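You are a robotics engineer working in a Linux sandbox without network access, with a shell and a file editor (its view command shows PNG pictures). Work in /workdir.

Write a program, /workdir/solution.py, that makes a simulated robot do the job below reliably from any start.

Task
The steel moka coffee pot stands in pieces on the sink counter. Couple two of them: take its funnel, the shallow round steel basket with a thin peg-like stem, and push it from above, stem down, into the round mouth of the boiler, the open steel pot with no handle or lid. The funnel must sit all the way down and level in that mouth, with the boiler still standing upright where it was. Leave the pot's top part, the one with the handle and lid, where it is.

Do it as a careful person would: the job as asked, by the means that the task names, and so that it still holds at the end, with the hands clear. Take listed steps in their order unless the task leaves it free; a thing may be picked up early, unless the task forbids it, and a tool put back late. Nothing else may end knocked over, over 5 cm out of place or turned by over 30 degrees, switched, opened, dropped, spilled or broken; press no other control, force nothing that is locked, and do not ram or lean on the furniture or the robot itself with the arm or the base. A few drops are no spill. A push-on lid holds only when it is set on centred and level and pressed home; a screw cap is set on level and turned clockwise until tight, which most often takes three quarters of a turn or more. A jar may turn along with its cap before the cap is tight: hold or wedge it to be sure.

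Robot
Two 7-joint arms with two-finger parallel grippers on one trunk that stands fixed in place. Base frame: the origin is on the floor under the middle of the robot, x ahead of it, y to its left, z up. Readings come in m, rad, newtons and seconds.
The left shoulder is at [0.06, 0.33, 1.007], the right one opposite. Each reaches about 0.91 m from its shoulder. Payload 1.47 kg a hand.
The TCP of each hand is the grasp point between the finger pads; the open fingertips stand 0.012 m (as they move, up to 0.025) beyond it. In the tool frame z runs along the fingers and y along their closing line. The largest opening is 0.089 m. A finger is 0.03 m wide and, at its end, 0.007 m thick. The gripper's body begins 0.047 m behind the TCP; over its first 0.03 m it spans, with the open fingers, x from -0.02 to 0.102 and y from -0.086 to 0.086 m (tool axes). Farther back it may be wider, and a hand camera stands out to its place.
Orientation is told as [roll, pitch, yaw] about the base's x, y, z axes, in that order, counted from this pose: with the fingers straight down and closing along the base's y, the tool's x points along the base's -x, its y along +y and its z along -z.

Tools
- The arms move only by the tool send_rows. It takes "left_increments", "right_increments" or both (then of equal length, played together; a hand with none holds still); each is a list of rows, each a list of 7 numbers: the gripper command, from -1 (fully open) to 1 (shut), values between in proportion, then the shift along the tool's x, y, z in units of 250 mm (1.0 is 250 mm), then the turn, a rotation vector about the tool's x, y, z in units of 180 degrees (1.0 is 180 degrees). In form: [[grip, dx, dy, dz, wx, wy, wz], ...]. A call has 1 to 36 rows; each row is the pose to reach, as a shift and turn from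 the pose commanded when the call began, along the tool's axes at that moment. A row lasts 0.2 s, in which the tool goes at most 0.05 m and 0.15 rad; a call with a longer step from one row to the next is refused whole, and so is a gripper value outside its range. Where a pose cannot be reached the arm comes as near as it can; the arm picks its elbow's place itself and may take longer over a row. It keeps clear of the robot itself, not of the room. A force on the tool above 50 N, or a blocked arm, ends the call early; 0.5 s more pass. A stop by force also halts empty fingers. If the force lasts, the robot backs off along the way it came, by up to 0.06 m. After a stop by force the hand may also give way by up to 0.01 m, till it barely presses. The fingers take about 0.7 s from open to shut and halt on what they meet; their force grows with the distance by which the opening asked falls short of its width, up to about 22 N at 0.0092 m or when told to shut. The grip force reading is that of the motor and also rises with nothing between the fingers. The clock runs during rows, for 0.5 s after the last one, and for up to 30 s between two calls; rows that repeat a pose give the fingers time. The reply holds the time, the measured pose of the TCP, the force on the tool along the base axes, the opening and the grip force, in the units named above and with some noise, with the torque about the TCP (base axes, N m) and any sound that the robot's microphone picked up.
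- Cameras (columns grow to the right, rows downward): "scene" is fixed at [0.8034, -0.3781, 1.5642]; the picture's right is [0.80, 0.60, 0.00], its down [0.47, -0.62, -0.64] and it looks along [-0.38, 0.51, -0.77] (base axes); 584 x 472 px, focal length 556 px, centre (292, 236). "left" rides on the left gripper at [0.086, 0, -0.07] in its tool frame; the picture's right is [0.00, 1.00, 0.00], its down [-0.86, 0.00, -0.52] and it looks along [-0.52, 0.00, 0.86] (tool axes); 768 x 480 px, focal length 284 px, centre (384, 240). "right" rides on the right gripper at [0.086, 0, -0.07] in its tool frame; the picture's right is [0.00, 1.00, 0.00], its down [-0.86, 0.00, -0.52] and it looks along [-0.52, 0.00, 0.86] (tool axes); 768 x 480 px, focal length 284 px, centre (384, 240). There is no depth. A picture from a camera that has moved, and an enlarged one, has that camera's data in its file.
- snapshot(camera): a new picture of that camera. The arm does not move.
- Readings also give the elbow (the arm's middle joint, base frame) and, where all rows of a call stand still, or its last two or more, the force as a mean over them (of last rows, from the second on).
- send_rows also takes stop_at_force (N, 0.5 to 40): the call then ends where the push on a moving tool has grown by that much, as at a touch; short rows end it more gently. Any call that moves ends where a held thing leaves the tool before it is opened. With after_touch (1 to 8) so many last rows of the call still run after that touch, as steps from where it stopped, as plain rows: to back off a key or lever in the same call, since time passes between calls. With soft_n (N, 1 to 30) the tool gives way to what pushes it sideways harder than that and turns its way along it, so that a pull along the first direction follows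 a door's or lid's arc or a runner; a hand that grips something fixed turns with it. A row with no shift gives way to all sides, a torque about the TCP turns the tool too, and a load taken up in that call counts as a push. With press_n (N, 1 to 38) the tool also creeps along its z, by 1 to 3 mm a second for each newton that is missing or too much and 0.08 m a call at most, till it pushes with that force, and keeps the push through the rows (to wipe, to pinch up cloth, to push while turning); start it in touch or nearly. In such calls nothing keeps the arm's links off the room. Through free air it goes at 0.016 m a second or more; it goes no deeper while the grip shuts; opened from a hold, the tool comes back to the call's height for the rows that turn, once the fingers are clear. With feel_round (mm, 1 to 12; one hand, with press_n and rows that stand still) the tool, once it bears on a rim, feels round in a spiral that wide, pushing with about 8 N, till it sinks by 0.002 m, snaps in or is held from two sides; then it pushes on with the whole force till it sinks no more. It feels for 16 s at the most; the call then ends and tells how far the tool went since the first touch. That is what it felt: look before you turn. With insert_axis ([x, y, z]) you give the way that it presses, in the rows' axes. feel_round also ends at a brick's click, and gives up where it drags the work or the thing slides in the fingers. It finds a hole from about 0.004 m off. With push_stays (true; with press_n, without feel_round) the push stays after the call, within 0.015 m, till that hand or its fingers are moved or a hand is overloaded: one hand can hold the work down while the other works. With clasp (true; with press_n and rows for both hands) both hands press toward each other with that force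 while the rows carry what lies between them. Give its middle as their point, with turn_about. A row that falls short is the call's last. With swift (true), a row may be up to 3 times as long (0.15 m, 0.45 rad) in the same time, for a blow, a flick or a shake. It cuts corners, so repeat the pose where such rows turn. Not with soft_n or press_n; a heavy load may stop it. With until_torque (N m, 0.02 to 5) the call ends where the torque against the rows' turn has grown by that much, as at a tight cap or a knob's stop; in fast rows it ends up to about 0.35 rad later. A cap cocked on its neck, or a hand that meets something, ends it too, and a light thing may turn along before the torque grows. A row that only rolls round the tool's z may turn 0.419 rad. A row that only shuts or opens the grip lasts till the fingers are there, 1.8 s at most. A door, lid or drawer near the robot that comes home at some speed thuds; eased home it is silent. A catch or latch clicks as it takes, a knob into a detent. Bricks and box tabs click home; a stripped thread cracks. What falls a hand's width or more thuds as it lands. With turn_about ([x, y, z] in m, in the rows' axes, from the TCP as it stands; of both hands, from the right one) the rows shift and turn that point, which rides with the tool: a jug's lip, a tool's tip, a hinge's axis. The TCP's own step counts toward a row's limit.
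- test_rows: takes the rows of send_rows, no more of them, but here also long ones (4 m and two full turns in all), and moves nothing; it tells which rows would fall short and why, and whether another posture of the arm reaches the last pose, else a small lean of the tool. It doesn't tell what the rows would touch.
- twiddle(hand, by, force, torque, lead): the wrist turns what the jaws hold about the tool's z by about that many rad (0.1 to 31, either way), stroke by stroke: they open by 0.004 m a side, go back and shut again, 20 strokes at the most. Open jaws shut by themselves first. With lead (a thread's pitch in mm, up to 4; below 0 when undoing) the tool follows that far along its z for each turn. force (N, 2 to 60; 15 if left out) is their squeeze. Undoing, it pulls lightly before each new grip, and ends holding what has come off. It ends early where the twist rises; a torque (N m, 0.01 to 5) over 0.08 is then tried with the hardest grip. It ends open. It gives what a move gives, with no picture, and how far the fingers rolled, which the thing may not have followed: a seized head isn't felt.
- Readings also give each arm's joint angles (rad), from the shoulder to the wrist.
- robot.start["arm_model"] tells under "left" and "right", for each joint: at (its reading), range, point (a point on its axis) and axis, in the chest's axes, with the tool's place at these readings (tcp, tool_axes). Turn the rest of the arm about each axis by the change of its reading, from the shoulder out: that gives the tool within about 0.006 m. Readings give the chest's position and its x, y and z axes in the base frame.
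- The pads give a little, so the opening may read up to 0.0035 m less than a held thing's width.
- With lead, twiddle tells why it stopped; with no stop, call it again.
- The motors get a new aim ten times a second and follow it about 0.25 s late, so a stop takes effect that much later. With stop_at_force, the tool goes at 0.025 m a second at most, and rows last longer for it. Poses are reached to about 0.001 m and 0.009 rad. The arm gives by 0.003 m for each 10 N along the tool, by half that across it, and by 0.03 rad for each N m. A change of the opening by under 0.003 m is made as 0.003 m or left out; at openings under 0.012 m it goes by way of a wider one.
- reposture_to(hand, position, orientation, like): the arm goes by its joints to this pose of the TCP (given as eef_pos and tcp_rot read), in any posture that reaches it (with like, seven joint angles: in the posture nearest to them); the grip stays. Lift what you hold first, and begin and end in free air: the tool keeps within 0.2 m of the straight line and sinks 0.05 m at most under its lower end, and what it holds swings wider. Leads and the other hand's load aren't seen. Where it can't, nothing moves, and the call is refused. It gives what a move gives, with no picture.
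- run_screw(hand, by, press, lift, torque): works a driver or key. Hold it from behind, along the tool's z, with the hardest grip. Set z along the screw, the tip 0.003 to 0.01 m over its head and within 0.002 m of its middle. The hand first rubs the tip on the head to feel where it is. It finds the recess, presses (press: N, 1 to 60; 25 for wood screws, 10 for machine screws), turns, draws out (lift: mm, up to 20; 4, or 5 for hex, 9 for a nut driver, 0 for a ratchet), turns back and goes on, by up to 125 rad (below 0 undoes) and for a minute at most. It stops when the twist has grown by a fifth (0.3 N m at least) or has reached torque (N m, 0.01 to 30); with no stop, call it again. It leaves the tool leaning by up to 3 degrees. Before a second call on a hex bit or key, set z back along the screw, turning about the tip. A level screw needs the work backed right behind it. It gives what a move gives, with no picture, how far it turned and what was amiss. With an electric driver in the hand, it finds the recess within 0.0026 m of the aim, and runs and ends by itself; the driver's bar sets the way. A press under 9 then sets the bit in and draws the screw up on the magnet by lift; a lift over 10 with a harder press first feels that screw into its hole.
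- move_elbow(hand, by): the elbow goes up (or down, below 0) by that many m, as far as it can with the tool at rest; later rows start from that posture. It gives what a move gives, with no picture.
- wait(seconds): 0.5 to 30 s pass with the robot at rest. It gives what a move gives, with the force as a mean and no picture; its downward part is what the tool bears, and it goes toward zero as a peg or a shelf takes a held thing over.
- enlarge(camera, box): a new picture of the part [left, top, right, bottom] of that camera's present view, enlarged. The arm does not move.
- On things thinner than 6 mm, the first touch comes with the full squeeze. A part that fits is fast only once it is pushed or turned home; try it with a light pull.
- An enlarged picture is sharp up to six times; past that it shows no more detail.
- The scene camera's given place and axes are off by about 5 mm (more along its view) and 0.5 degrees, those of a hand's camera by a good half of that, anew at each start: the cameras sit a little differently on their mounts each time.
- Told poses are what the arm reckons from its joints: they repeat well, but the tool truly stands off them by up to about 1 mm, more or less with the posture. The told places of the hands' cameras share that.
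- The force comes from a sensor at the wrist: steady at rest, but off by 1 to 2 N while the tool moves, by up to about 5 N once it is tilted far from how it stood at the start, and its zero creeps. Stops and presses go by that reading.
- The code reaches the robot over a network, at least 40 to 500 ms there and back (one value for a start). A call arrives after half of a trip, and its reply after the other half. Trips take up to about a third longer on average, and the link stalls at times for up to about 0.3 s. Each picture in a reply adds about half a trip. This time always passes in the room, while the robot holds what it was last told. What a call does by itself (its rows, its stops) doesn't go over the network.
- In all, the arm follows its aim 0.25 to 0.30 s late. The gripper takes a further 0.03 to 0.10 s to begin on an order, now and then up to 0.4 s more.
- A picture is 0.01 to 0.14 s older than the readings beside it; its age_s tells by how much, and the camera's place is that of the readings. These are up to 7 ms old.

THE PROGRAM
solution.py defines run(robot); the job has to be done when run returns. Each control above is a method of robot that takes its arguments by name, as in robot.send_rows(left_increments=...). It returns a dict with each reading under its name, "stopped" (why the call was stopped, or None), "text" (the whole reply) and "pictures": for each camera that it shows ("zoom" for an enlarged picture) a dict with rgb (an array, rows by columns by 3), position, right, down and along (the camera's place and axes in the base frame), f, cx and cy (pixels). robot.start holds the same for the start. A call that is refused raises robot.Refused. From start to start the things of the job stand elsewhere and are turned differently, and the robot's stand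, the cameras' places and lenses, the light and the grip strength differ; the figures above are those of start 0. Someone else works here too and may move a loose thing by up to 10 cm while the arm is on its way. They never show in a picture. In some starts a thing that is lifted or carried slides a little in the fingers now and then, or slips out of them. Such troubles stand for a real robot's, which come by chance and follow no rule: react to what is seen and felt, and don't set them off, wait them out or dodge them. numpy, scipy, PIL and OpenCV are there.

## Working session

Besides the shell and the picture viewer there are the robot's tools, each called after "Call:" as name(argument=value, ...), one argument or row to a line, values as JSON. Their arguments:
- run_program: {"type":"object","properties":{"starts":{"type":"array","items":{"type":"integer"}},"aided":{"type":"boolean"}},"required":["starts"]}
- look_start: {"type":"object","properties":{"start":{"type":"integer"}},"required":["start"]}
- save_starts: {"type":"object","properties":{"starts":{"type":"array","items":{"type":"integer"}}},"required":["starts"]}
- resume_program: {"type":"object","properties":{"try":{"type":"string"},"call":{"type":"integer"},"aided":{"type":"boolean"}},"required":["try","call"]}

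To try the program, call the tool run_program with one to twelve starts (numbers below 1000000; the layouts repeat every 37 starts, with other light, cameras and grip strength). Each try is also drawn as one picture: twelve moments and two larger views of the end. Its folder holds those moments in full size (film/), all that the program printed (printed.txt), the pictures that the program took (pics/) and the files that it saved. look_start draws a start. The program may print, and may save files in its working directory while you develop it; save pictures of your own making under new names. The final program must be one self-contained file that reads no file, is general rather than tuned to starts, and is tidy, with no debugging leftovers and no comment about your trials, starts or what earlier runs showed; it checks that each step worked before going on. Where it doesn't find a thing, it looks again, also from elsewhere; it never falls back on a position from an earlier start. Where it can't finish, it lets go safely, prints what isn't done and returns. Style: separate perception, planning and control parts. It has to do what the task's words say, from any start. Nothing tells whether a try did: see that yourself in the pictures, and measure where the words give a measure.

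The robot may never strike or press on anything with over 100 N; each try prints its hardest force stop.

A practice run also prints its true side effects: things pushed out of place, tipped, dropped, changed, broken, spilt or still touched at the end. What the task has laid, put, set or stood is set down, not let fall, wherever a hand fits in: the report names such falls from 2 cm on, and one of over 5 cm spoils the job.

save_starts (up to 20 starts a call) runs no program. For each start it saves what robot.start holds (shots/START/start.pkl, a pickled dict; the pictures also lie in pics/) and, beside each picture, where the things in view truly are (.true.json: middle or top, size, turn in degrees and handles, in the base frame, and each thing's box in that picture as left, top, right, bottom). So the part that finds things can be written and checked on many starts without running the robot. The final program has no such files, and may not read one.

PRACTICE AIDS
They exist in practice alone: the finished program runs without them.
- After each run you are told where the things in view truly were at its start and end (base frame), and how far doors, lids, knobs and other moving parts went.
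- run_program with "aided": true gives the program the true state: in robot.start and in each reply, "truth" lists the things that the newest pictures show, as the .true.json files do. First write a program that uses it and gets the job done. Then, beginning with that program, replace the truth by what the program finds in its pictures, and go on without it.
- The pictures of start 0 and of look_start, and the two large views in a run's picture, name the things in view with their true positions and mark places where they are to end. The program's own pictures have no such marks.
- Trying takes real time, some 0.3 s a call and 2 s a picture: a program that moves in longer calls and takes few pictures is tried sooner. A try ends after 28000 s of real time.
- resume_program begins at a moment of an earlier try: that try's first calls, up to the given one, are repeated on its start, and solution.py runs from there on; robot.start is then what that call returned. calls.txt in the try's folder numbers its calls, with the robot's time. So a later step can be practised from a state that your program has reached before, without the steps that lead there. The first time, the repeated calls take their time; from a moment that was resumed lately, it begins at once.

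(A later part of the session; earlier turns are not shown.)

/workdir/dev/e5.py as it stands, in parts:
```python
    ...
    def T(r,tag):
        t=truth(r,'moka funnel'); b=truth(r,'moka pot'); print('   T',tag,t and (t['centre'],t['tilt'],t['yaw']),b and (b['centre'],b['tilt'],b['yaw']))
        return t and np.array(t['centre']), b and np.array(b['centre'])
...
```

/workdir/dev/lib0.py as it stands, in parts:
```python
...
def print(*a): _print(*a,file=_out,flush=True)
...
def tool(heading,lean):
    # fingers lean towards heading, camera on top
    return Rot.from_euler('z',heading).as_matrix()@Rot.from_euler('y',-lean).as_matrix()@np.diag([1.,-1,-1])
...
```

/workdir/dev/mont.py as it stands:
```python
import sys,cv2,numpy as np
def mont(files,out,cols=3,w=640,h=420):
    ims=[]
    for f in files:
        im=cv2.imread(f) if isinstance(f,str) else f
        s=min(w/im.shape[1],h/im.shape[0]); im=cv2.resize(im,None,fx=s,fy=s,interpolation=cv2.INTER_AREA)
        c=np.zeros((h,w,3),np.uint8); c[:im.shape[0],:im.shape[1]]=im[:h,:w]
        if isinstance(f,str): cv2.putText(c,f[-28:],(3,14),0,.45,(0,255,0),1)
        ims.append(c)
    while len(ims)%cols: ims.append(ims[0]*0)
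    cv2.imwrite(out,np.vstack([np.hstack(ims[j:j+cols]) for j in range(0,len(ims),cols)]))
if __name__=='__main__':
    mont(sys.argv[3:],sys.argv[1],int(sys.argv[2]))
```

Call:
run_program(
  starts=[0,2,6,8,11,14,15,16,20,21,22,33],
  aided=true,
)

```text
start 0: the program ran to its end; ended at 37 s after 35 calls; force stops 0; side effects: none; picture: runs/009_start0/film.png
truly, at the start (base frame, m): moka funnel middle [0.673, 0.134, 0.893], turned -71.0 degrees; moka pot top [0.673, -0.131, 0.854], turned -10.0 degrees; moka pot middle [0.673, -0.131, 0.895], turned -10.0 degrees
truly, at the end (base frame, m): moka funnel middle [0.675, -0.129, 0.897], turned -95.0 degrees; moka pot middle [0.673, -0.131, 0.895], turned -10.0 degrees; kettle lid middle [0.884, -0.128, 1.065], turned to -0.0 degrees (shut 0.0, open 82.0); electric kettle middle [0.889, -0.155, 0.966], turned -80.0 degrees; moka lid middle [0.75, -0.35, 0.976], turned to -0.0 degrees (shut 0.0, open 100.0); kettle base middle [0.882, -0.124, 0.862], turned -80.0 degrees; moka top middle [0.775, -0.35, 0.909], turned 0.0 degrees; blue cloth middle [0.88, -0.125, 0.851], its own corners [[0.777, -0.225, 0.851], [0.974, -0.23, 0.851], [0.98, -0.032, 0.853], [0.783, -0.026, 0.851]], 100% lying open; kettle switch middle [0.902, -0.227, 0.889], turned to 0.0 degrees (shut 0.0, open 14.0); sponge middle [0.581, -0.429, 0.87]; kettle base cord middle [0.959, -0.338, 0.876]; immersion heater middle [0.748, -0.53, 0.867], turned 180.0 degrees
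truly, parts that move: moka lid turns from 0 (shut) to 100 (open) degrees: -0 at the start, -0 to -0 on the way, -0 at the end; kettle lid turns from 0 (shut) to 82 (open) degrees: -0 at the start, -0 to -0 on the way, -0 at the end; sink tap turns from 0 (shut) to 120 (open) degrees: 0 at the start, 0 to 0 on the way, 0 at the end; kettle switch turns from 0 (shut) to 14 (open) degrees: 0 at the start, 0 to 0 on the way, 0 at the end

start 2: the program crashed; ended at 7 s after 8 calls; force stops 0; side effects: none; picture: runs/009_start2/film.png
truly, at the start (base frame, m): moka funnel middle [0.727, 0.081, 0.893], turned -41.0 degrees; moka pot top [0.764, -0.222, 0.854], turned 1.0 degrees; moka pot middle [0.764, -0.222, 0.895], turned 1.0 degrees; sponge middle [0.631, -0.479, 0.87]; moka lid middle [0.8, -0.4, 0.976], turned to -0.0 degrees (shut 0.0, open 100.0)
truly, at the end (base frame, m): moka funnel middle [0.727, 0.081, 0.893], turned -41.0 degrees; moka pot top [0.764, -0.222, 0.854], turned 1.0 degrees; sponge middle [0.631, -0.479, 0.87]
truly, parts that move: moka lid turns from 0 (shut) to 100 (open) degrees: -0 at the start, -0 to -0 on the way, -0 at the end
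Traceback (most recent call last):
  File "solution.py", line 122, in run
    try: work(h,robot)
         ~~~~^^^^^^^^^
  File "solution.py", line 89, in work
    s={a:min(slack(a,np.array([P[0],P[1],z]),tool(bearing(a,P),lean)) for P,z in [(F,1.02),(B,1.055)]) for a in SH}
                                                                                            ^
UnboundLocalError: cannot access local variable 'B' where it is not associated with a value

start 6: the program ran to its end; ended at 48 s after 35 calls; force stops 0; side effects: none; picture: runs/009_start6/film.png
truly, at the start (base frame, m): moka funnel middle [0.783, 0.071, 0.893], turned -177.0 degrees; moka pot top [0.653, -0.17, 0.856], turned 165.0 degrees; moka pot middle [0.655, -0.17, 0.897], turned 165.0 degrees; sponge middle [0.581, -0.429, 0.87]
truly, at the end (base frame, m): moka funnel middle [0.659, -0.171, 0.899], turned 163.0 degrees; moka pot middle [0.655, -0.17, 0.897], turned 165.0 degrees; moka lid middle [0.75, -0.35, 0.976], turned to -0.0 degrees (shut 0.0, open 100.0); kettle lid middle [0.884, -0.128, 1.065], turned to -0.0 degrees (shut 0.0, open 82.0); moka top middle [0.775, -0.35, 0.909], turned 0.0 degrees; electric kettle middle [0.889, -0.155, 0.966], turned -80.0 degrees; kettle base middle [0.882, -0.124, 0.862], turned -80.0 degrees; kettle switch middle [0.902, -0.227, 0.889], turned to 0.0 degrees (shut 0.0, open 14.0); blue cloth middle [0.88, -0.125, 0.851], its own corners [[0.777, -0.225, 0.851], [0.974, -0.23, 0.851], [0.98, -0.032, 0.853], [0.783, -0.026, 0.851]], 100% lying open; sponge middle [0.581, -0.429, 0.87]; kettle base cord middle [0.959, -0.338, 0.876]; immersion heater middle [0.748, -0.53, 0.867], turned 180.0 degrees; coffee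 bean jar lid middle [0.56, -0.81, 0.964], turned -90.0 degrees
truly, parts that move: moka lid turns from 0 (shut) to 100 (open) degrees: -0 at the start, -0 to -0 on the way, -0 at the end; kettle lid turns from 0 (shut) to 82 (open) degrees: -0 at the start, -0 to -0 on the way, -0 at the end; kettle switch turns from 0 (shut) to 14 (open) degrees: 0 at the start, 0 to 0 on the way, 0 at the end; sink tap turns from 0 (shut) to 120 (open) degrees: 0 at the start, 0 to 0 on the way, 0 at the end

start 8: the program ran to its end; ended at 39 s after 35 calls; force stops 0; side effects: none; picture: runs/009_start8/film.png
truly, at the start (base frame, m): moka funnel middle [0.844, 0.137, 0.893], turned 31.0 degrees; moka pot middle [0.663, -0.128, 0.895], turned -136.0 degrees
truly, at the end (base frame, m): moka funnel middle [0.663, -0.128, 0.897], turned 8.0 degrees; moka pot top [0.663, -0.128, 0.854], turned -136.0 degrees; moka pot middle [0.663, -0.128, 0.895], turned -136.0 degrees; kettle lid middle [0.884, -0.128, 1.065], turned to -0.0 degrees (shut 0.0, open 82.0); electric kettle middle [0.889, -0.155, 0.966], turned -80.0 degrees; moka lid middle [0.75, -0.35, 0.976], turned to -0.0 degrees (shut 0.0, open 100.0); kettle base middle [0.882, -0.124, 0.862], turned -80.0 degrees; moka top middle [0.775, -0.35, 0.909], turned 0.0 degrees; blue cloth middle [0.88, -0.125, 0.851], its own corners [[0.777, -0.225, 0.851], [0.974, -0.23, 0.851], [0.98, -0.032, 0.853], [0.783, -0.026, 0.851]], 100% lying open; kettle switch middle [0.902, -0.227, 0.889], turned to 0.0 degrees (shut 0.0, open 14.0); sponge middle [0.581, -0.429, 0.87]; coffee bean jar lid middle [0.56, -0.81, 0.964], turned -90.0 degrees; immersion heater middle [0.748, -0.53, 0.867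], turned 180.0 degrees
truly, parts that move: moka lid turns from 0 (shut) to 100 (open) degrees: -0 at the start, -0 to -0 on the way, -0 at the end; kettle lid turns from 0 (shut) to 82 (open) degrees: -0 at the start, -0 to -0 on the way, -0 at the end; sink tap turns from 0 (shut) to 120 (open) degrees: 0 at the start, 0 to 0 on the way, 0 at the end; kettle switch turns from 0 (shut) to 14 (open) degrees: 0 at the start, 0 to 0 on the way, 0 at the end

start 11: the program ran to its end; ended at 30 s after 35 calls; force stops 0; side effects: none; picture: runs/009_start11/film.png
truly, at the start (base frame, m): moka funnel middle [0.692, 0.075, 0.893], turned 57.0 degrees; moka pot middle [0.482, -0.035, 0.895], turned 11.0 degrees; kettle lid middle [0.684, -0.178, 1.065], turned to -0.0 degrees (shut 0.0, open 82.0); moka lid middle [0.55, -0.4, 0.976], turned to -0.0 degrees (shut 0.0, open 100.0); electric kettle middle [0.689, -0.205, 0.966], turned -80.0 degrees; kettle base middle [0.682, -0.174, 0.862], turned -80.0 degrees; moka top middle [0.575, -0.4, 0.909], turned 0.0 degrees; blue cloth middle [0.68, -0.175, 0.851], its own corners [[0.577, -0.275, 0.851], [0.774, -0.28, 0.851], [0.78, -0.082, 0.853], [0.583, -0.076, 0.851]], 100% lying open; sink tap middle [0.703, 0.36, 1.053], turned to 0.0 degrees (shut 0.0, open 120.0); kettle switch middle [0.702, -0.277, 0.889], turned to 0.0 degrees (shut 0.0, open 14.0); sponge middle [0.381, -0.479, 0.87]
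truly, at the end (base frame, m): moka funnel middle [0.481, -0.036, 0.897], turned 32.0 degrees; moka pot top [0.482, -0.035, 0.854], turned 11.0 degrees; moka pot middle [0.482, -0.035, 0.895], turned 11.0 degrees; kettle lid middle [0.684, -0.178, 1.065], turned to -0.0 degrees (shut 0.0, open 82.0); electric kettle middle [0.689, -0.205, 0.966], turned -80.0 degrees; moka lid middle [0.55, -0.4, 0.976], turned to -0.0 degrees (shut 0.0, open 100.0); kettle base middle [0.682, -0.174, 0.862], turned -80.0 degrees; blue cloth middle [0.68, -0.175, 0.851], its own corners [[0.577, -0.275, 0.851], [0.774, -0.28, 0.851], [0.78, -0.082, 0.853], [0.583, -0.076, 0.851]], 100% lying open; sponge middle [0.381, -0.479, 0.87]; kettle switch middle [0.702, -0.277, 0.889], turned to 0.0 degrees (shut 0.0, open 14.0); moka top middle [0.575, -0.4, 0.909], turned 0.0 degrees; water jug middle [0.516, -0.7, 0.925], turned 0.0 degrees; immersion heater middle [0.548, -0.58, 0.867], turned 180.0 degrees; coffee bean jar lid middle [0.36, -0.86, 0.964], turned -90.0 degrees
truly, parts that move: kettle lid turns from 0 (shut) to 82 (open) degrees: -0 at the start, -0 to -0 on the way, -0 at the end; moka lid turns from 0 (shut) to 100 (open) degrees: -0 at the start, -0 to -0 on the way, -0 at the end; sink tap turns from 0 (shut) to 120 (open) degrees: 0 at the start, 0 to 0 on the way, 0 at the end; kettle switch turns from 0 (shut) to 14 (open) degrees: 0 at the start, 0 to 0 on the way, 0 at the end

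start 14: the program ran to its end; ended at 31 s after 35 calls; force stops 0; side effects: none; picture: runs/009_start14/film.png
truly, at the start (base frame, m): moka funnel middle [0.637, 0.124, 0.893], turned 153.0 degrees; moka pot top [0.451, -0.138, 0.854], turned -82.0 degrees; moka pot middle [0.451, -0.138, 0.895], turned -82.0 degrees; moka lid middle [0.5, -0.35, 0.976], turned to -0.0 degrees (shut 0.0, open 100.0); kettle lid middle [0.634, -0.128, 1.065], turned to -0.0 degrees (shut 0.0, open 82.0); electric kettle middle [0.639, -0.155, 0.966], turned -80.0 degrees; moka top middle [0.525, -0.35, 0.909], turned 0.0 degrees; kettle switch middle [0.652, -0.227, 0.889], turned to 0.0 degrees (shut 0.0, open 14.0); kettle base middle [0.632, -0.124, 0.862], turned -80.0 degrees; blue cloth middle [0.63, -0.125, 0.851], its own corners [[0.527, -0.225, 0.851], [0.724, -0.23, 0.851], [0.73, -0.032, 0.853], [0.533, -0.026, 0.851]], 100% lying open; sink tap middle [0.653, 0.41, 1.053], turned to 0.0 degrees (shut 0.0, open 120.0); sponge middle [0.331, -0.429, 0.87]; kettle base cord middle [0.709, -0.338, 0.876]; immersion heater middle [0.498, -0.53, 0.867], turned 180.0 degrees
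truly, at the end (base frame, m): moka funnel middle [0.455, -0.141, 0.897], turned 106.0 degrees; moka pot middle [0.451, -0.138, 0.895], turned -82.0 degrees; kettle lid middle [0.634, -0.128, 1.065], turned to -0.0 degrees (shut 0.0, open 82.0); electric kettle middle [0.639, -0.155, 0.966], turned -80.0 degrees; moka lid middle [0.5, -0.35, 0.976], turned to -0.0 degrees (shut 0.0, open 100.0); kettle base middle [0.632, -0.124, 0.862], turned -80.0 degrees; blue cloth middle [0.63, -0.125, 0.851], its own corners [[0.527, -0.225, 0.851], [0.724, -0.23, 0.851], [0.73, -0.032, 0.853], [0.533, -0.026, 0.851]], 100% lying open; moka top middle [0.525, -0.35, 0.909], turned 0.0 degrees; kettle switch middle [0.652, -0.227, 0.889], turned to 0.0 degrees (shut 0.0, open 14.0); sponge middle [0.331, -0.429, 0.87]; water jug middle [0.466, -0.65, 0.925], turned 0.0 degrees; immersion heater middle [0.498, -0.53, 0.867], turned 180.0 degrees; kettle base cord middle [0.709, -0.338, 0.876]; coffee bean jar lid middle [0.31, -0.81, 0.964], turned -90.0 degrees; coffee bean jar middle [0.31, -0.81, 0.909], turned -90.0 degrees
truly, parts that move: moka lid turns from 0 (shut) to 100 (open) degrees: -0 at the start, -0 to -0 on the way, -0 at the end; kettle lid turns from 0 (shut) to 82 (open) degrees: -0 at the start, -0 to -0 on the way, -0 at the end; kettle switch turns from 0 (shut) to 14 (open) degrees: 0 at the start, 0 to 0 on the way, 0 at the end; sink tap turns from 0 (shut) to 120 (open) degrees: 0 at the start, 0 to 0 on the way, 0 at the end

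start 15: the program ran to its end; ended at 29 s after 28 calls; force stops 0; side effects: none; picture: runs/009_start15/film.png
truly, at the start (base frame, m): moka funnel middle [0.739, 0.016, 0.893], turned 3.0 degrees; moka pot middle [0.579, -0.024, 0.895], turned -17.0 degrees; moka lid middle [0.65, -0.4, 0.976], turned to -0.0 degrees (shut 0.0, open 100.0); kettle lid middle [0.784, -0.178, 1.065], turned to -0.0 degrees (shut 0.0, open 82.0); sponge middle [0.481, -0.479, 0.87]
truly, at the end (base frame, m): moka funnel middle [0.735, 0.124, 0.893], turned -42.0 degrees; moka pot top [0.579, -0.024, 0.854], turned -17.0 degrees; moka pot middle [0.579, -0.024, 0.895], turned -17.0 degrees; kettle lid middle [0.784, -0.178, 1.065], turned to -0.0 degrees (shut 0.0, open 82.0); electric kettle middle [0.789, -0.205, 0.966], turned -80.0 degrees; kettle base middle [0.782, -0.174, 0.862], turned -80.0 degrees; blue cloth middle [0.78, -0.175, 0.851], its own corners [[0.677, -0.275, 0.851], [0.874, -0.28, 0.851], [0.88, -0.082, 0.853], [0.683, -0.076, 0.851]], 100% lying open; sponge middle [0.481, -0.479, 0.87]; moka lid middle [0.65, -0.4, 0.976], turned to -0.0 degrees (shut 0.0, open 100.0); sink tap middle [0.803, 0.36, 1.053], turned to 0.0 degrees (shut 0.0, open 120.0); water jug middle [0.616, -0.7, 0.925], turned 0.0 degrees; moka top middle [0.675, -0.4, 0.909], turned 0.0 degrees; immersion heater middle [0.648, -0.58, 0.867], turned 180.0 degrees; coffee bean jar lid middle [0.46, -0.86, 0.964], turned -90.0 degrees
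truly, parts that move: moka lid turns from 0 (shut) to 100 (open) degrees: -0 at the start, -0 to -0 on the way, -0 at the end; kettle lid turns from 0 (shut) to 82 (open) degrees: -0 at the start, -0 to -0 on the way, -0 at the end; sink tap turns from 0 (shut) to 120 (open) degrees: 0 at the start, 0 to 0 on the way, 0 at the end; kettle switch turns from 0 (shut) to 14 (open) degrees: 0 at the start, 0 to 0 on the way, 0 at the end

start 16: the program ran to its end; ended at 28 s after 35 calls; force stops 0; side effects: none; picture: runs/009_start16/film.png
truly, at the start (base frame, m): moka funnel middle [0.588, 0.049, 0.893], turned 154.0 degrees; moka pot middle [0.606, -0.112, 0.895], turned -116.0 degrees; sponge middle [0.531, -0.479, 0.87]; moka lid middle [0.7, -0.4, 0.976], turned to -0.0 degrees (shut 0.0, open 100.0); moka top middle [0.725, -0.4, 0.909], turned 0.0 degrees
truly, at the end (base frame, m): moka funnel middle [0.606, -0.11, 0.897], turned 132.0 degrees; moka pot middle [0.606, -0.112, 0.895], turned -116.0 degrees; electric kettle middle [0.839, -0.205, 0.966], turned -80.0 degrees; kettle base middle [0.832, -0.174, 0.862], turned -80.0 degrees; blue cloth middle [0.83, -0.175, 0.851], its own corners [[0.727, -0.275, 0.851], [0.924, -0.28, 0.851], [0.93, -0.082, 0.853], [0.733, -0.076, 0.851]], 100% lying open; moka lid middle [0.7, -0.4, 0.976], turned to -0.0 degrees (shut 0.0, open 100.0); kettle switch middle [0.852, -0.277, 0.889], turned to 0.0 degrees (shut 0.0, open 14.0); moka top middle [0.725, -0.4, 0.909], turned 0.0 degrees; sponge middle [0.531, -0.479, 0.87]; kettle base cord middle [0.909, -0.388, 0.876]
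truly, parts that move: moka lid turns from 0 (shut) to 100 (open) degrees: -0 at the start, -0 to -0 on the way, -0 at the end; kettle lid turns from 0 (shut) to 82 (open) degrees: -0 at the start, -0 to -0 on the way, -0 at the end; sink tap turns from 0 (shut) to 120 (open) degrees: 0 at the start, 0 to 0 on the way, 0 at the end; kettle switch turns from 0 (shut) to 14 (open) degrees: 0 at the start, 0 to 0 on the way, 0 at the end

start 20: the program crashed; ended at 9 s after 8 calls; force stops 0; side effects: none; picture: runs/009_start20/film.png
truly, at the start (base frame, m): moka funnel middle [0.668, -0.034, 0.893], turned -69.0 degrees; moka pot top [0.762, -0.298, 0.854], turned -179.0 degrees; sponge middle [0.631, -0.529, 0.87]; moka pot middle [0.762, -0.298, 0.895], turned -179.0 degrees; moka lid middle [0.8, -0.45, 0.976], turned to -0.0 degrees (shut 0.0, open 100.0)
truly, at the end (base frame, m): moka funnel middle [0.668, -0.034, 0.893], turned -69.0 degrees; moka pot top [0.762, -0.298, 0.854], turned -179.0 degrees
truly, parts that move: moka lid turns from 0 (shut) to 100 (open) degrees: -0 at the start, -0 to -0 on the way, -0 at the end
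Traceback (most recent call last):
  File "solution.py", line 122, in run
    try: work(h,robot)
         ~~~~^^^^^^^^^
  File "solution.py", line 89, in work
    s={a:min(slack(a,np.array([P[0],P[1],z]),tool(bearing(a,P),lean)) for P,z in [(F,1.02),(B,1.055)]) for a in SH}
                                                                                            ^
UnboundLocalError: cannot access local variable 'B' where it is not associated with a value

start 21: the program ran to its end; ended at 41 s after 35 calls; force stops 0; side effects: none; picture: runs/009_start21/film.png
truly, at the start (base frame, m): moka funnel middle [0.85, 0.102, 0.893], turned -89.0 degrees; moka pot top [0.617, -0.216, 0.854], turned 22.0 degrees; moka pot middle [0.617, -0.216, 0.895], turned 22.0 degrees; sponge middle [0.531, -0.479, 0.87]; moka lid middle [0.7, -0.4, 0.976], turned to -0.0 degrees (shut 0.0, open 100.0); moka top middle [0.725, -0.4, 0.909], turned 0.0 degrees; kettle lid middle [0.834, -0.178, 1.065], turned to -0.0 degrees (shut 0.0, open 82.0)
truly, at the end (base frame, m): moka funnel middle [0.616, -0.219, 0.897], turned -108.0 degrees; moka pot middle [0.617, -0.216, 0.895], turned 22.0 degrees; moka lid middle [0.7, -0.4, 0.976], turned to -0.0 degrees (shut 0.0, open 100.0); kettle lid middle [0.834, -0.178, 1.065], turned to -0.0 degrees (shut 0.0, open 82.0); electric kettle middle [0.839, -0.205, 0.966], turned -80.0 degrees; moka top middle [0.725, -0.4, 0.909], turned 0.0 degrees; kettle base middle [0.832, -0.174, 0.862], turned -80.0 degrees; kettle switch middle [0.852, -0.277, 0.889], turned to 0.0 degrees (shut 0.0, open 14.0); blue cloth middle [0.83, -0.175, 0.851], its own corners [[0.727, -0.275, 0.851], [0.924, -0.28, 0.851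], [0.93, -0.082, 0.853], [0.733, -0.076, 0.851]], 100% lying open; sponge middle [0.531, -0.479, 0.87]; kettle base cord middle [0.909, -0.388, 0.876]; immersion heater middle [0.698, -0.58, 0.867], turned 180.0 degrees
truly, parts that move: moka lid turns from 0 (shut) to 100 (open) degrees: -0 at the start, -0 to -0 on the way, -0 at the end; kettle lid turns from 0 (shut) to 82 (open) degrees: -0 at the start, -0 to -0 on the way, -0 at the end; sink tap turns from 0 (shut) to 120 (open) degrees: 0 at the start, 0 to 0 on the way, 0 at the end; kettle switch turns from 0 (shut) to 14 (open) degrees: 0 at the start, 0 to 0 on the way, 0 at the end

start 22: the program ran to its end; ended at 51 s after 35 calls; force stops 0; side effects: none; picture: runs/009_start22/film.png
truly, at the start (base frame, m): moka funnel middle [0.677, 0.159, 0.893], turned -141.0 degrees; moka pot top [0.733, -0.19, 0.854], turned -30.0 degrees; moka pot middle [0.733, -0.19, 0.895], turned -30.0 degrees
truly, at the end (base frame, m): moka funnel middle [0.733, -0.191, 0.897], turned -168.0 degrees; moka pot top [0.733, -0.19, 0.854], turned -30.0 degrees; moka pot middle [0.733, -0.19, 0.895], turned -30.0 degrees; moka lid middle [0.8, -0.35, 0.976], turned to -0.0 degrees (shut 0.0, open 100.0); kettle lid middle [0.934, -0.128, 1.065], turned to -0.0 degrees (shut 0.0, open 82.0); moka top middle [0.825, -0.35, 0.909], turned 0.0 degrees; electric kettle middle [0.939, -0.155, 0.966], turned -80.0 degrees; kettle switch middle [0.952, -0.227, 0.889], turned to 0.0 degrees (shut 0.0, open 14.0); kettle base middle [0.932, -0.124, 0.862], turned -80.0 degrees; blue cloth middle [0.93, -0.125, 0.851], its own corners [[0.827, -0.225, 0.851], [1.024, -0.23, 0.851], [1.03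, -0.032, 0.853], [0.833, -0.026, 0.851]], 100% lying open; sponge middle [0.631, -0.429, 0.87]; kettle base cord middle [1.009, -0.338, 0.876]; immersion heater middle [0.798, -0.53, 0.867], turned 180.0 degrees
truly, parts that move: moka lid turns from 0 (shut) to 100 (open) degrees: -0 at the start, -0 to -0 on the way, -0 at the end; sink tap turns from 0 (shut) to 120 (open) degrees: 0 at the start, 0 to 0 on the way, 0 at the end; kettle lid turns from 0 (shut) to 82 (open) degrees: -0 at the start, -0 to -0 on the way, -0 at the end; kettle switch turns from 0 (shut) to 14 (open) degrees: 0 at the start, 0 to 0 on the way, 0 at the end

start 33: the program ran to its end; ended at 45 s after 35 calls; force stops 0; side effects: none; picture: runs/009_start33/film.png
truly, at the start (base frame, m): moka funnel middle [0.771, 0.055, 0.893], turned 103.0 degrees; moka pot middle [0.667, -0.294, 0.895], turned 18.0 degrees
truly, at the end (base frame, m): moka funnel middle [0.668, -0.296, 0.897], turned 72.0 degrees; moka pot top [0.667, -0.294, 0.854], turned 18.0 degrees; moka pot middle [0.667, -0.294, 0.895], turned 18.0 degrees; moka lid middle [0.75, -0.45, 0.976], turned to -0.0 degrees (shut 0.0, open 100.0); moka top middle [0.775, -0.45, 0.909], turned 0.0 degrees; kettle lid middle [0.884, -0.228, 1.065], turned to -0.0 degrees (shut 0.0, open 82.0); electric kettle middle [0.889, -0.255, 0.966], turned -80.0 degrees; kettle switch middle [0.902, -0.327, 0.889], turned to 0.0 degrees (shut 0.0, open 14.0); kettle base middle [0.882, -0.224, 0.862], turned -80.0 degrees; blue cloth middle [0.88, -0.225, 0.851], its own corners [[0.777, -0.325, 0.851], [0.974, -0.33, 0.851], [0.98, -0.132, 0.853], [0.783, -0.126, 0.851]], 100% lying open; sponge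 middle [0.581, -0.529, 0.87]; kettle base cord middle [0.959, -0.438, 0.876]; immersion heater middle [0.748, -0.63, 0.867], turned 180.0 degrees
truly, parts that move: moka lid turns from 0 (shut) to 100 (open) degrees: -0 at the start, -0 to -0 on the way, -0 at the end; sink tap turns from 0 (shut) to 120 (open) degrees: 0 at the start, 0 to 0 on the way, 0 at the end; kettle lid turns from 0 (shut) to 82 (open) degrees: -0 at the start, -0 to -0 on the way, -0 at the end; kettle switch turns from 0 (shut) to 14 (open) degrees: 0 at the start, 0 to 0 on the way, 0 at the end
```

```bash
cd /workdir
for d in runs/009*; do echo $d $(grep -E "^arm" $d/trace.txt | cut -c1-20) $(grep -E "SLIDE|DROPPED" $d/trace.txt) $(grep "T touch" $d/trace.txt); done; sed -n 8,30p runs/009_start15/trace.txt
```

```text
runs/009_start0 arm right lean 35.0 SLIDE 0.001 T touch ([0.674, -0.131, 0.92], 3, -94.0) ([0.673, -0.131, 0.895], 0, -10.0)
runs/009_start11 arm left lean 35.0 { SLIDE 0.0 T touch ([0.482, -0.035, 0.92], 0, 35.0) ([0.482, -0.035, 0.895], 0, 11.0)
runs/009_start14 arm left lean 35.0 { SLIDE 0.002 T touch ([0.453, -0.139, 0.918], 5, 108.0) ([0.451, -0.138, 0.895], 0, -82.0)
runs/009_start15 arm left lean 35.0 { SLIDE 0.105 DROPPED
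runs/009_start16 arm right lean 35.0 SLIDE 0.0 T touch ([0.607, -0.111, 0.92], 1, 135.0) ([0.606, -0.112, 0.895], 0, -116.0)
runs/009_start2
runs/009_start20
runs/009_start21 arm left lean 40.0 { SLIDE 0.001 T touch ([0.617, -0.216, 0.92], 1, -114.0) ([0.617, -0.216, 0.895], 0, 22.0)
runs/009_start22 arm right lean 35.0 SLIDE 0.0 T touch ([0.733, -0.191, 0.92], 1, -168.0) ([0.733, -0.19, 0.895], 0, -30.0)
runs/009_start33 arm right lean 35.0 SLIDE 0.0 T touch ([0.667, -0.294, 0.921], 0, 77.0) ([0.667, -0.294, 0.895], 0, 18.0)
runs/009_start6 arm left lean 35.0 { SLIDE 0.002 T touch ([0.655, -0.171, 0.922], 5, 163.0) ([0.655, -0.17, 0.897], 2, 165.0)
runs/009_start8 arm left lean 35.0 { SLIDE -0.001 T touch ([0.663, -0.128, 0.92], 1, 8.0) ([0.663, -0.128, 0.895], 0, -136.0)
arm left lean 35.0 {'left': np.float64(0.0783825603112438), 'right': np.float64(0.06503059132272249)}
both right 0.0017 [0.059, -0.976, -0.396, 2.33, -0.192, 1.15, -0.244] None []
l at [0.7392 0.0165 1.0196] F [0.0, 0.0, -0.5] w 0.0888 0.0 
[0.391, 0.546, 0.056, 1.398, -0.058, 0.586, 0.035]
   T lookF ([0.739, 0.016, 0.893], 0, 3.0) ([0.579, -0.024, 0.895], 0, -17.0)
l at [0.7396 0.0166 0.982 ] F [0.1, -0.3, -0.2] w 0.0888 0.0 
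   T preF ([0.739, 0.016, 0.893], 0, 3.0) ([0.579, -0.024, 0.895], 0, -17.0)
l at [0.7389 0.0157 0.9365] F [0.0, -0.4, -0.4] w 0.0888 0.1 
   T atF ([0.739, 0.016, 0.893], 0, 3.0) ([0.579, -0.024, 0.895], 0, -17.0)
l at [0.7389 0.0157 0.9367] F [-0.1, -0.1, -0.3] w 0.0664 27.5 
l at [0.7385 0.0155 1.0415] F [0.0, -0.1, -0.3] w 0.0664 26.6 
   T lifted ([0.74, 0.014, 0.977], 4, -2.0) ([0.579, -0.024, 0.895], 0, -17.0)
l at [0.6956 0.0054 1.0405] F [0.2, -0.1, -0.6] w 0.0664 26.8 
   T carried ([0.698, 0.004, 0.976], 5, -4.0) ([0.579, -0.024, 0.895], 0, -17.0)
   T lookB ([0.698, 0.004, 0.973], 4, -4.0) ([0.579, -0.024, 0.895], 0, -17.0)
l at [0.6901 0.0037 1.0419] F [0.0, -0.2, 0.3] w 0.0 22.5 stopped in row 1 (left hand): the held thing left the tool; the comman
[0.408, 0.386, 0.084, 1.58, -0.063, 0.56, 0.037]
   T overB ([0.735, 0.124, 0.893], 180, -42.0) ([0.579, -0.024, 0.895], 0, -17.0)
   T overB_scene ([0.735, 0.124, 0.893], 180, -42.0) ([0.579, -0.024, 0.895], 0, -17.0)
SLIDE 0.105
DROPPED
```

```bash
cd /workdir; for s in 14 6 0; do echo $s; sed -n '15,40p' runs/009_start$s/trace.txt | grep -v "^\[" | cut -c1-75 | sed 's/F \[[^]]*\]//' | awk '{printf "%s | ", $0} END {print ""}' | sed 's/  */ /g; s/) (\[[^|]*|/) |/g'; done
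cat > dev/data.py <<'E'
import pickle,cv2,numpy as np,glob
def load(d):
    out={}
    for n,r,last in pickle.load(open(d+'/log.pkl','rb')):
        for p in r.get('pictures',{}).values():
            if p['rgb'].ndim<3: p['rgb']=cv2.imdecode(p['rgb'],1)
        out[n]=(r,last)
    return out
def pic(L,n): return list(L[n][0]['pictures'].values())[0]
def tr(r,name):
    for x in r['truth']:
        if x['name']==name and 'centre' in x: return x
E
python3 - <<'E'
import sys; sys.path.insert(0,'dev')
from data import *; from mont import mont
ims=[]
for s,ns in [(14,['survey_left','survey_right','lookB']),(33,['survey_left','survey_right','lookB']),(15,['lookB','overB','done'])]:
    L=load(f'runs/009_start{s}')
    ims+=[pic(L,n if n in L else 'overB_scene')['rgb'][:,:,::-1] for n in ns]
mont(ims,'out/a.jpg',3,600,375)
E
```

```text
14
l at [0.6375 0.1247 0.9369] w 0.0888 0.0 | T atF ([0.637, 0.124, 0.893], 0, 153.0) | l at [0.6375 0.1245 0.9374] w 0.0716 28.2 | l at [0.6372 0.1242 1.0409] w 0.0716 27.7 | T lifted ([0.637, 0.124, 0.996], 1, 154.0) | l at [ 0.5199 -0.0399 1.0413] w 0.0708 25.9 | T carried ([0.519, -0.04, 0.997], 1, 130.0) | T lookB ([0.519, -0.04, 0.997], 1, 130.0) | l at [ 0.4516 -0.138 1.0408] w 0.0668 27.7 | T overB ([0.447, -0.135, 0.996], 1, 109.0) | T overB_scene ([0.447, -0.135, 0.996], 1, 109.0) | SLIDE 0.002 | l at [ 0.4556 -0.1418 0.9754] w 0.0664 27.5 | l at [ 0.4555 -0.1421 0.9642] w 0.0664 26.9 stopped in | T touch ([0.453, -0.139, 0.918], 5, 108.0) | l at [ 0.4552 -0.1411 0.9647] w 0.0664 27.2 | l at [ 0.4553 -0.1411 0.9648] w 0.0888 0.1 | l at [ 0.4508 -0.1383 1.0305] w 0.0888 0.2 | T done ([0.455, -0.141, 0.897], 5, 106.0) | 
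6
l at [0.7825 0.071 0.936 ] w 0.0888 0.0 | T atF ([0.783, 0.071, 0.893], 0, -177.0) | l at [0.7826 0.0711 0.9373] w 0.0664 27.6 | l at [0.7832 0.0711 1.0405] w 0.0664 27.9 | T lifted ([0.784, 0.071, 0.996], 1, -177.0) | l at [ 0.7115 -0.0645 1.0406] w 0.0664 27.5 | T carried ([0.712, -0.065, 0.997], 0, 172.0) | T lookB ([0.713, -0.064, 0.997], 0, 172.0) | l at [ 0.6548 -0.1702 1.0417] w 0.0664 27.7 | T overB ([0.657, -0.171, 0.996], 4, 162.0) | T overB_scene ([0.657, -0.171, 0.996], 4, 162.0) | SLIDE 0.002 | l at [ 0.6533 -0.1683 0.9752] w 0.0664 27.6 | l at [ 0.6532 -0.1689 0.9675] w 0.0664 27.8 stopped in r | T touch ([0.655, -0.171, 0.922], 5, 163.0) | l at [ 0.6532 -0.1687 0.968 ] w 0.0664 27.1 | l at [ 0.6536 -0.1688 0.9688] w 0.0888 0.2 | l at [ 0.6545 -0.1699 1.0295] w 0.0888 0.1 | T done ([0.659, -0.171, 0.899], 2, 163.0) | 
0
r at [0.6726 0.1339 0.9362] w 0.0888 0.1 | T atF ([0.673, 0.134, 0.893], 0, -71.0) | r at [0.6727 0.134 0.9366] w 0.0668 21.5 | r at [0.6721 0.1346 1.0409] w 0.0668 21.7 | T lifted ([0.672, 0.134, 0.997], 1, -74.0) | r at [ 0.6719 -0.0108 1.0414] w 0.0668 21.5 | T carried ([0.673, -0.011, 0.997], 3, -84.0) | T lookB ([0.673, -0.011, 0.996], 3, -85.0) | r at [ 0.6735 -0.1323 1.0411] w 0.0668 21.2 | T overB ([0.674, -0.132, 0.997], 3, -94.0) | T overB_scene ([0.674, -0.132, 0.996], 3, -94.0) | SLIDE 0.001 | r at [ 0.6729 -0.1311 0.9735] w 0.0668 21.2 | r at [ 0.6734 -0.1309 0.9639] w 0.0668 21.6 stopped in | T touch ([0.674, -0.131, 0.92], 3, -94.0) | r at [ 0.6723 -0.13 0.9645] w 0.0668 21.1 | r at [ 0.6725 -0.1302 0.9648] w 0.0888 0.1 | r at [ 0.6731 -0.1313 1.0299] w 0.0888 0.0 | T done ([0.675, -0.129, 0.897], 1, -95.0) | 
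```

View /workdir/out/a.jpg

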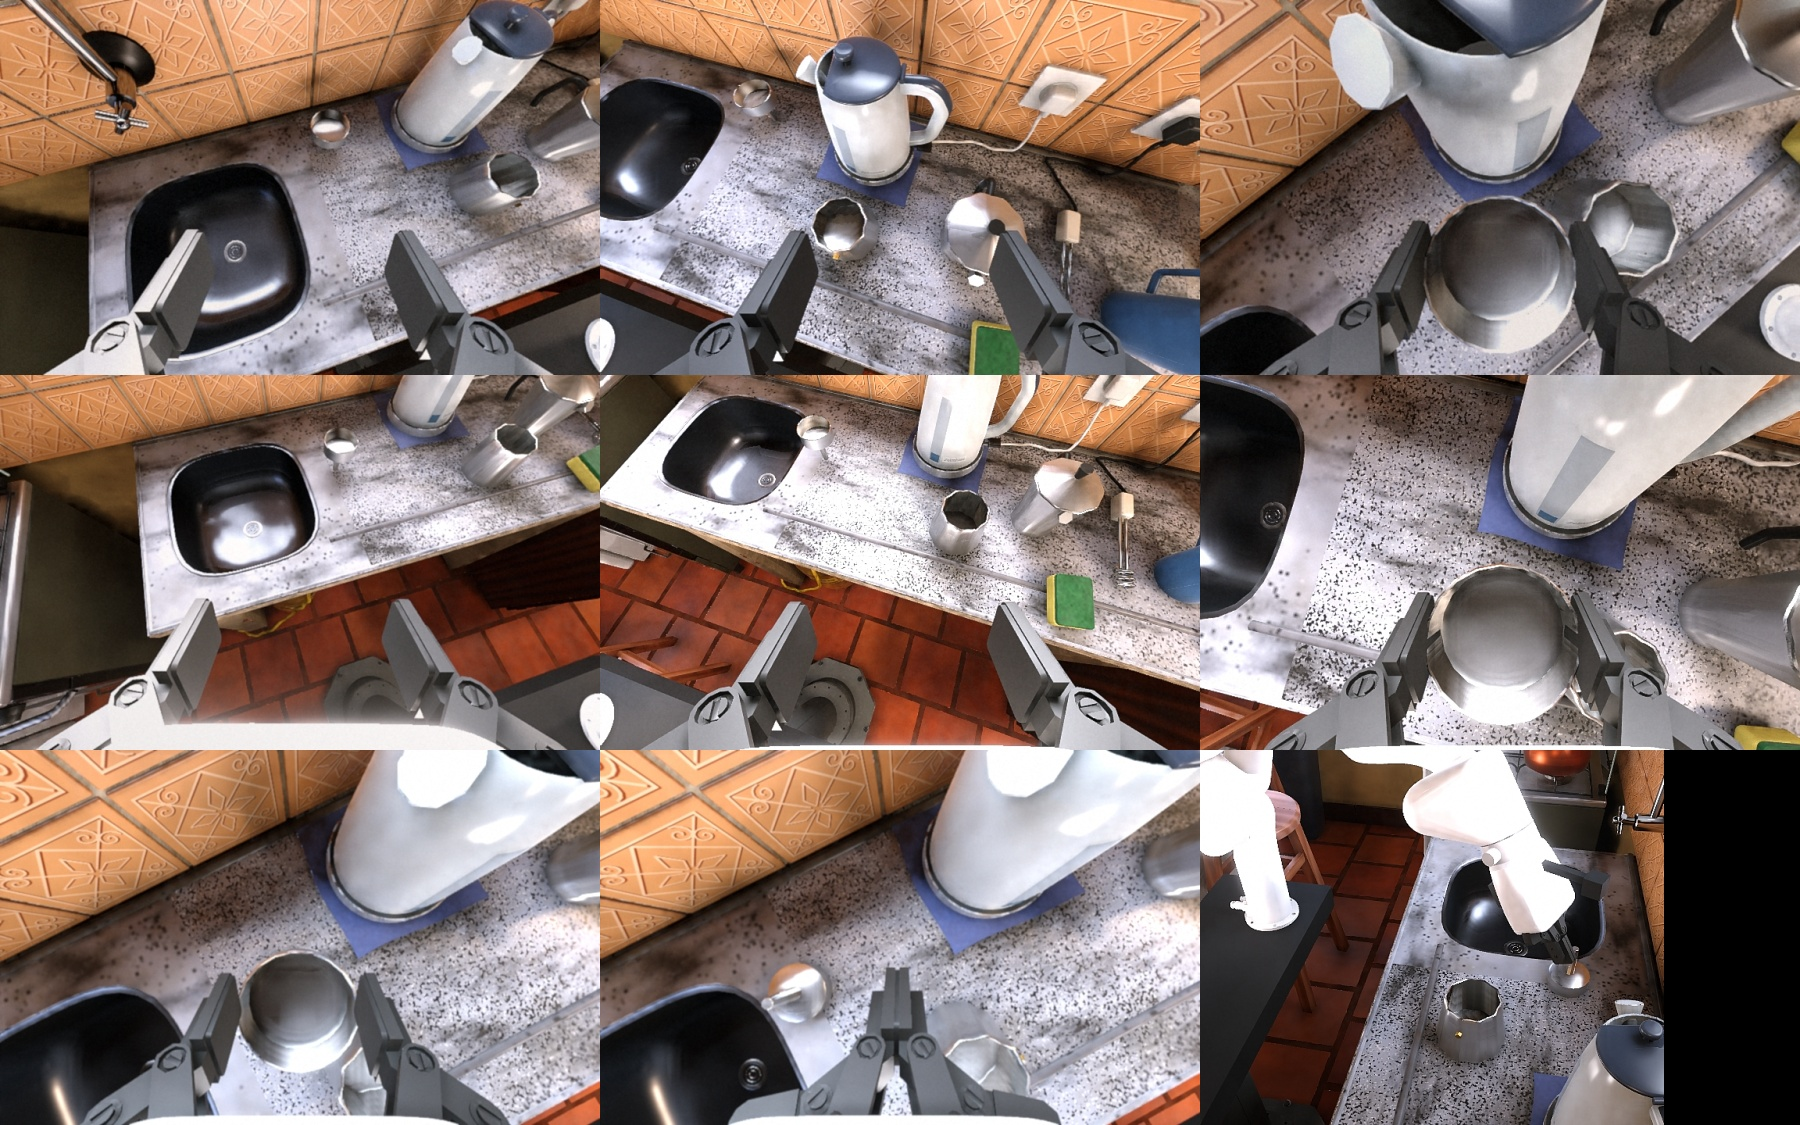

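```bash
cd /workdir
python3 - <<'E'
import sys; sys.path.insert(0,'dev')
from data import *; from mont import mont
L=load('runs/009_start33'); L2=load('runs/009_start8')
a=pic(L,'survey_left')['rgb'][260:480,130:640,::-1]; b=pic(L2,'lookF')['rgb'][260:480,130:640,::-1]
a=cv2.resize(np.vstack([a,b]),None,fx=2.4,fy=2.4,interpolation=cv2.INTER_CUBIC)
a=(255*(a/255.)**.7).astype(np.uint8)
c=np.vstack([cv2.resize(pic(L,'survey_leftF')['rgb'][:,130:640,::-1],(560,528)),cv2.resize(pic(L2,'lookBF')['rgb'][:,130:640,::-1],(560,528))])
cv2.imwrite('out/a.jpg',np.hstack([a,c]))
E
```

```text
(no output)
```

View /workdir/out/a.jpg

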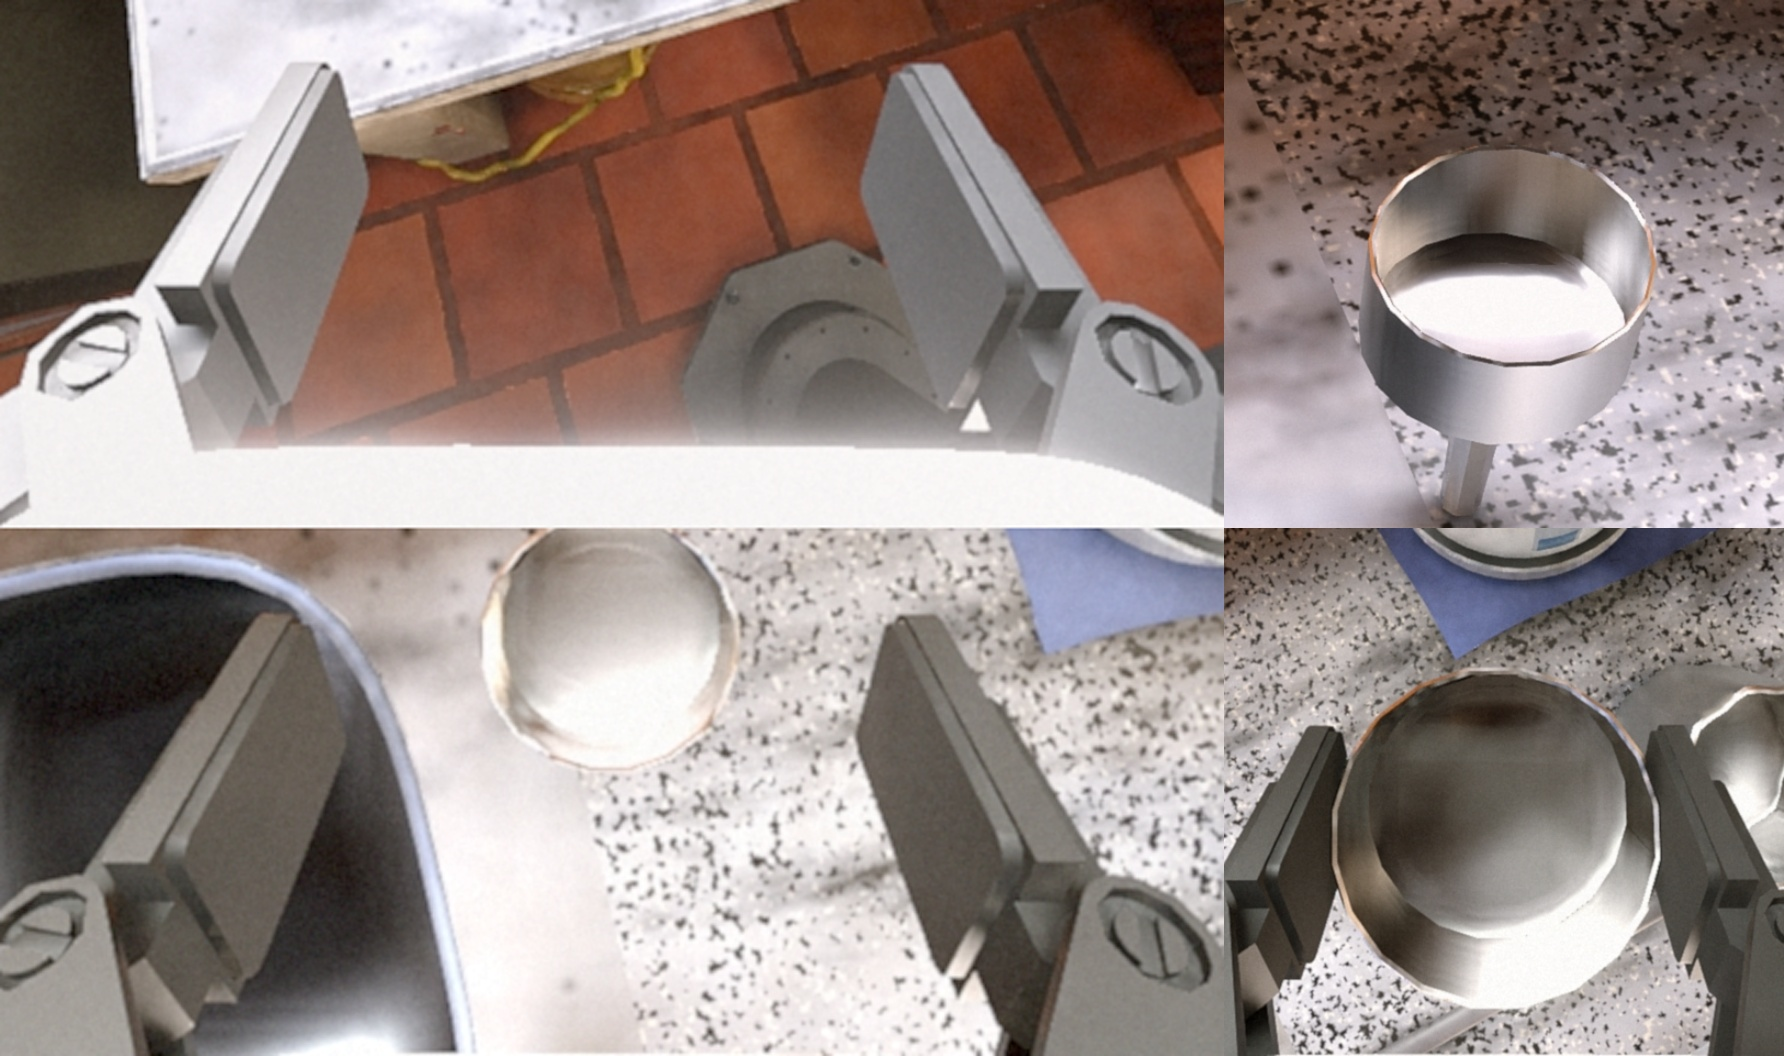

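```bash
cd /workdir; python3 - <<'E'
import sys; sys.path.insert(0,'dev')
from data import *
from scipy.spatial.transform import Rotation as Rot
L=load('runs/009_start33'); p=pic(L,'survey_left'); r=L['survey_left'][1]
R=Rot.from_euler('xyz',r['left_tcp_rot']).as_matrix()@np.diag([-1.,1,-1]); P=np.array(r['left_eef_pos'])
eye=R.T@(p['position']-P); A=np.array([p['right'],p['down'],p['along']])@R
print(eye,A.round(4),r['left_gripper_width'])
def ray(q): u=q[0]/2.4+130; v=q[1]/2.4+260; return np.array([(u-384)/284.5,(v-240)/284.5,1])@A
for a,b in [((338,75),(893,75)),((368,188),(862,190)),((290,402),(950,408)),((232,275),(1003,290))]:
    ra,rb=ray(a),ray(b); d=.0888/(rb[1]-ra[1]); print((eye+d*ra).round(4),(eye+d*rb).round(4))
for X in (.015,.0125):
  for a in [(291,64),(942,64),(160,287),(1082,289),(200,287),(1035,289),(328,66),(903,66),(212,280),(1023,290)]:
    ra=ray(a); print((eye+ra*(X-eye[0])/ra[0]).round(4),end=' ')
  print()
E
```

```text
[ 0.08639851 -0.00091956 -0.07002809] [[ 1.100e-03  1.000e+00  9.000e-04]
 [-8.561e-01  1.400e-03 -5.167e-01]
 [-5.167e-01 -2.000e-04  8.561e-01]] 0.0888
[ 0.0131 -0.0444  0.0133] [0.0131 0.0444 0.0134]
[-0.0134 -0.0443  0.0131] [-0.0136  0.0445  0.013 ]
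[-0.013  -0.0439 -0.0227] [-0.0135  0.0449 -0.023 ]
[ 0.0139 -0.0444 -0.022 ] [ 0.0125  0.0444 -0.0228]
[ 0.015  -0.0516  0.0137] [0.015  0.052  0.0139] [ 0.015  -0.051  -0.0242] [ 0.015   0.0518 -0.0243] [ 0.015  -0.0466 -0.0242] [ 0.015   0.0465 -0.0243] [ 0.015  -0.0455  0.0132] [0.015  0.0456 0.0134] [ 0.015  -0.0457 -0.0233] [ 0.015   0.0451 -0.0244] 
[ 0.0125 -0.0533  0.0166] [0.0125 0.0539 0.0168] [ 0.0125 -0.0528 -0.0226] [ 0.0125  0.0536 -0.0227] [ 0.0125 -0.0482 -0.0226] [ 0.0125  0.0482 -0.0227] [ 0.0125 -0.0471  0.0161] [0.0125 0.0473 0.0163] [ 0.0125 -0.0472 -0.0217] [ 0.0125  0.0467 -0.0228] 
```

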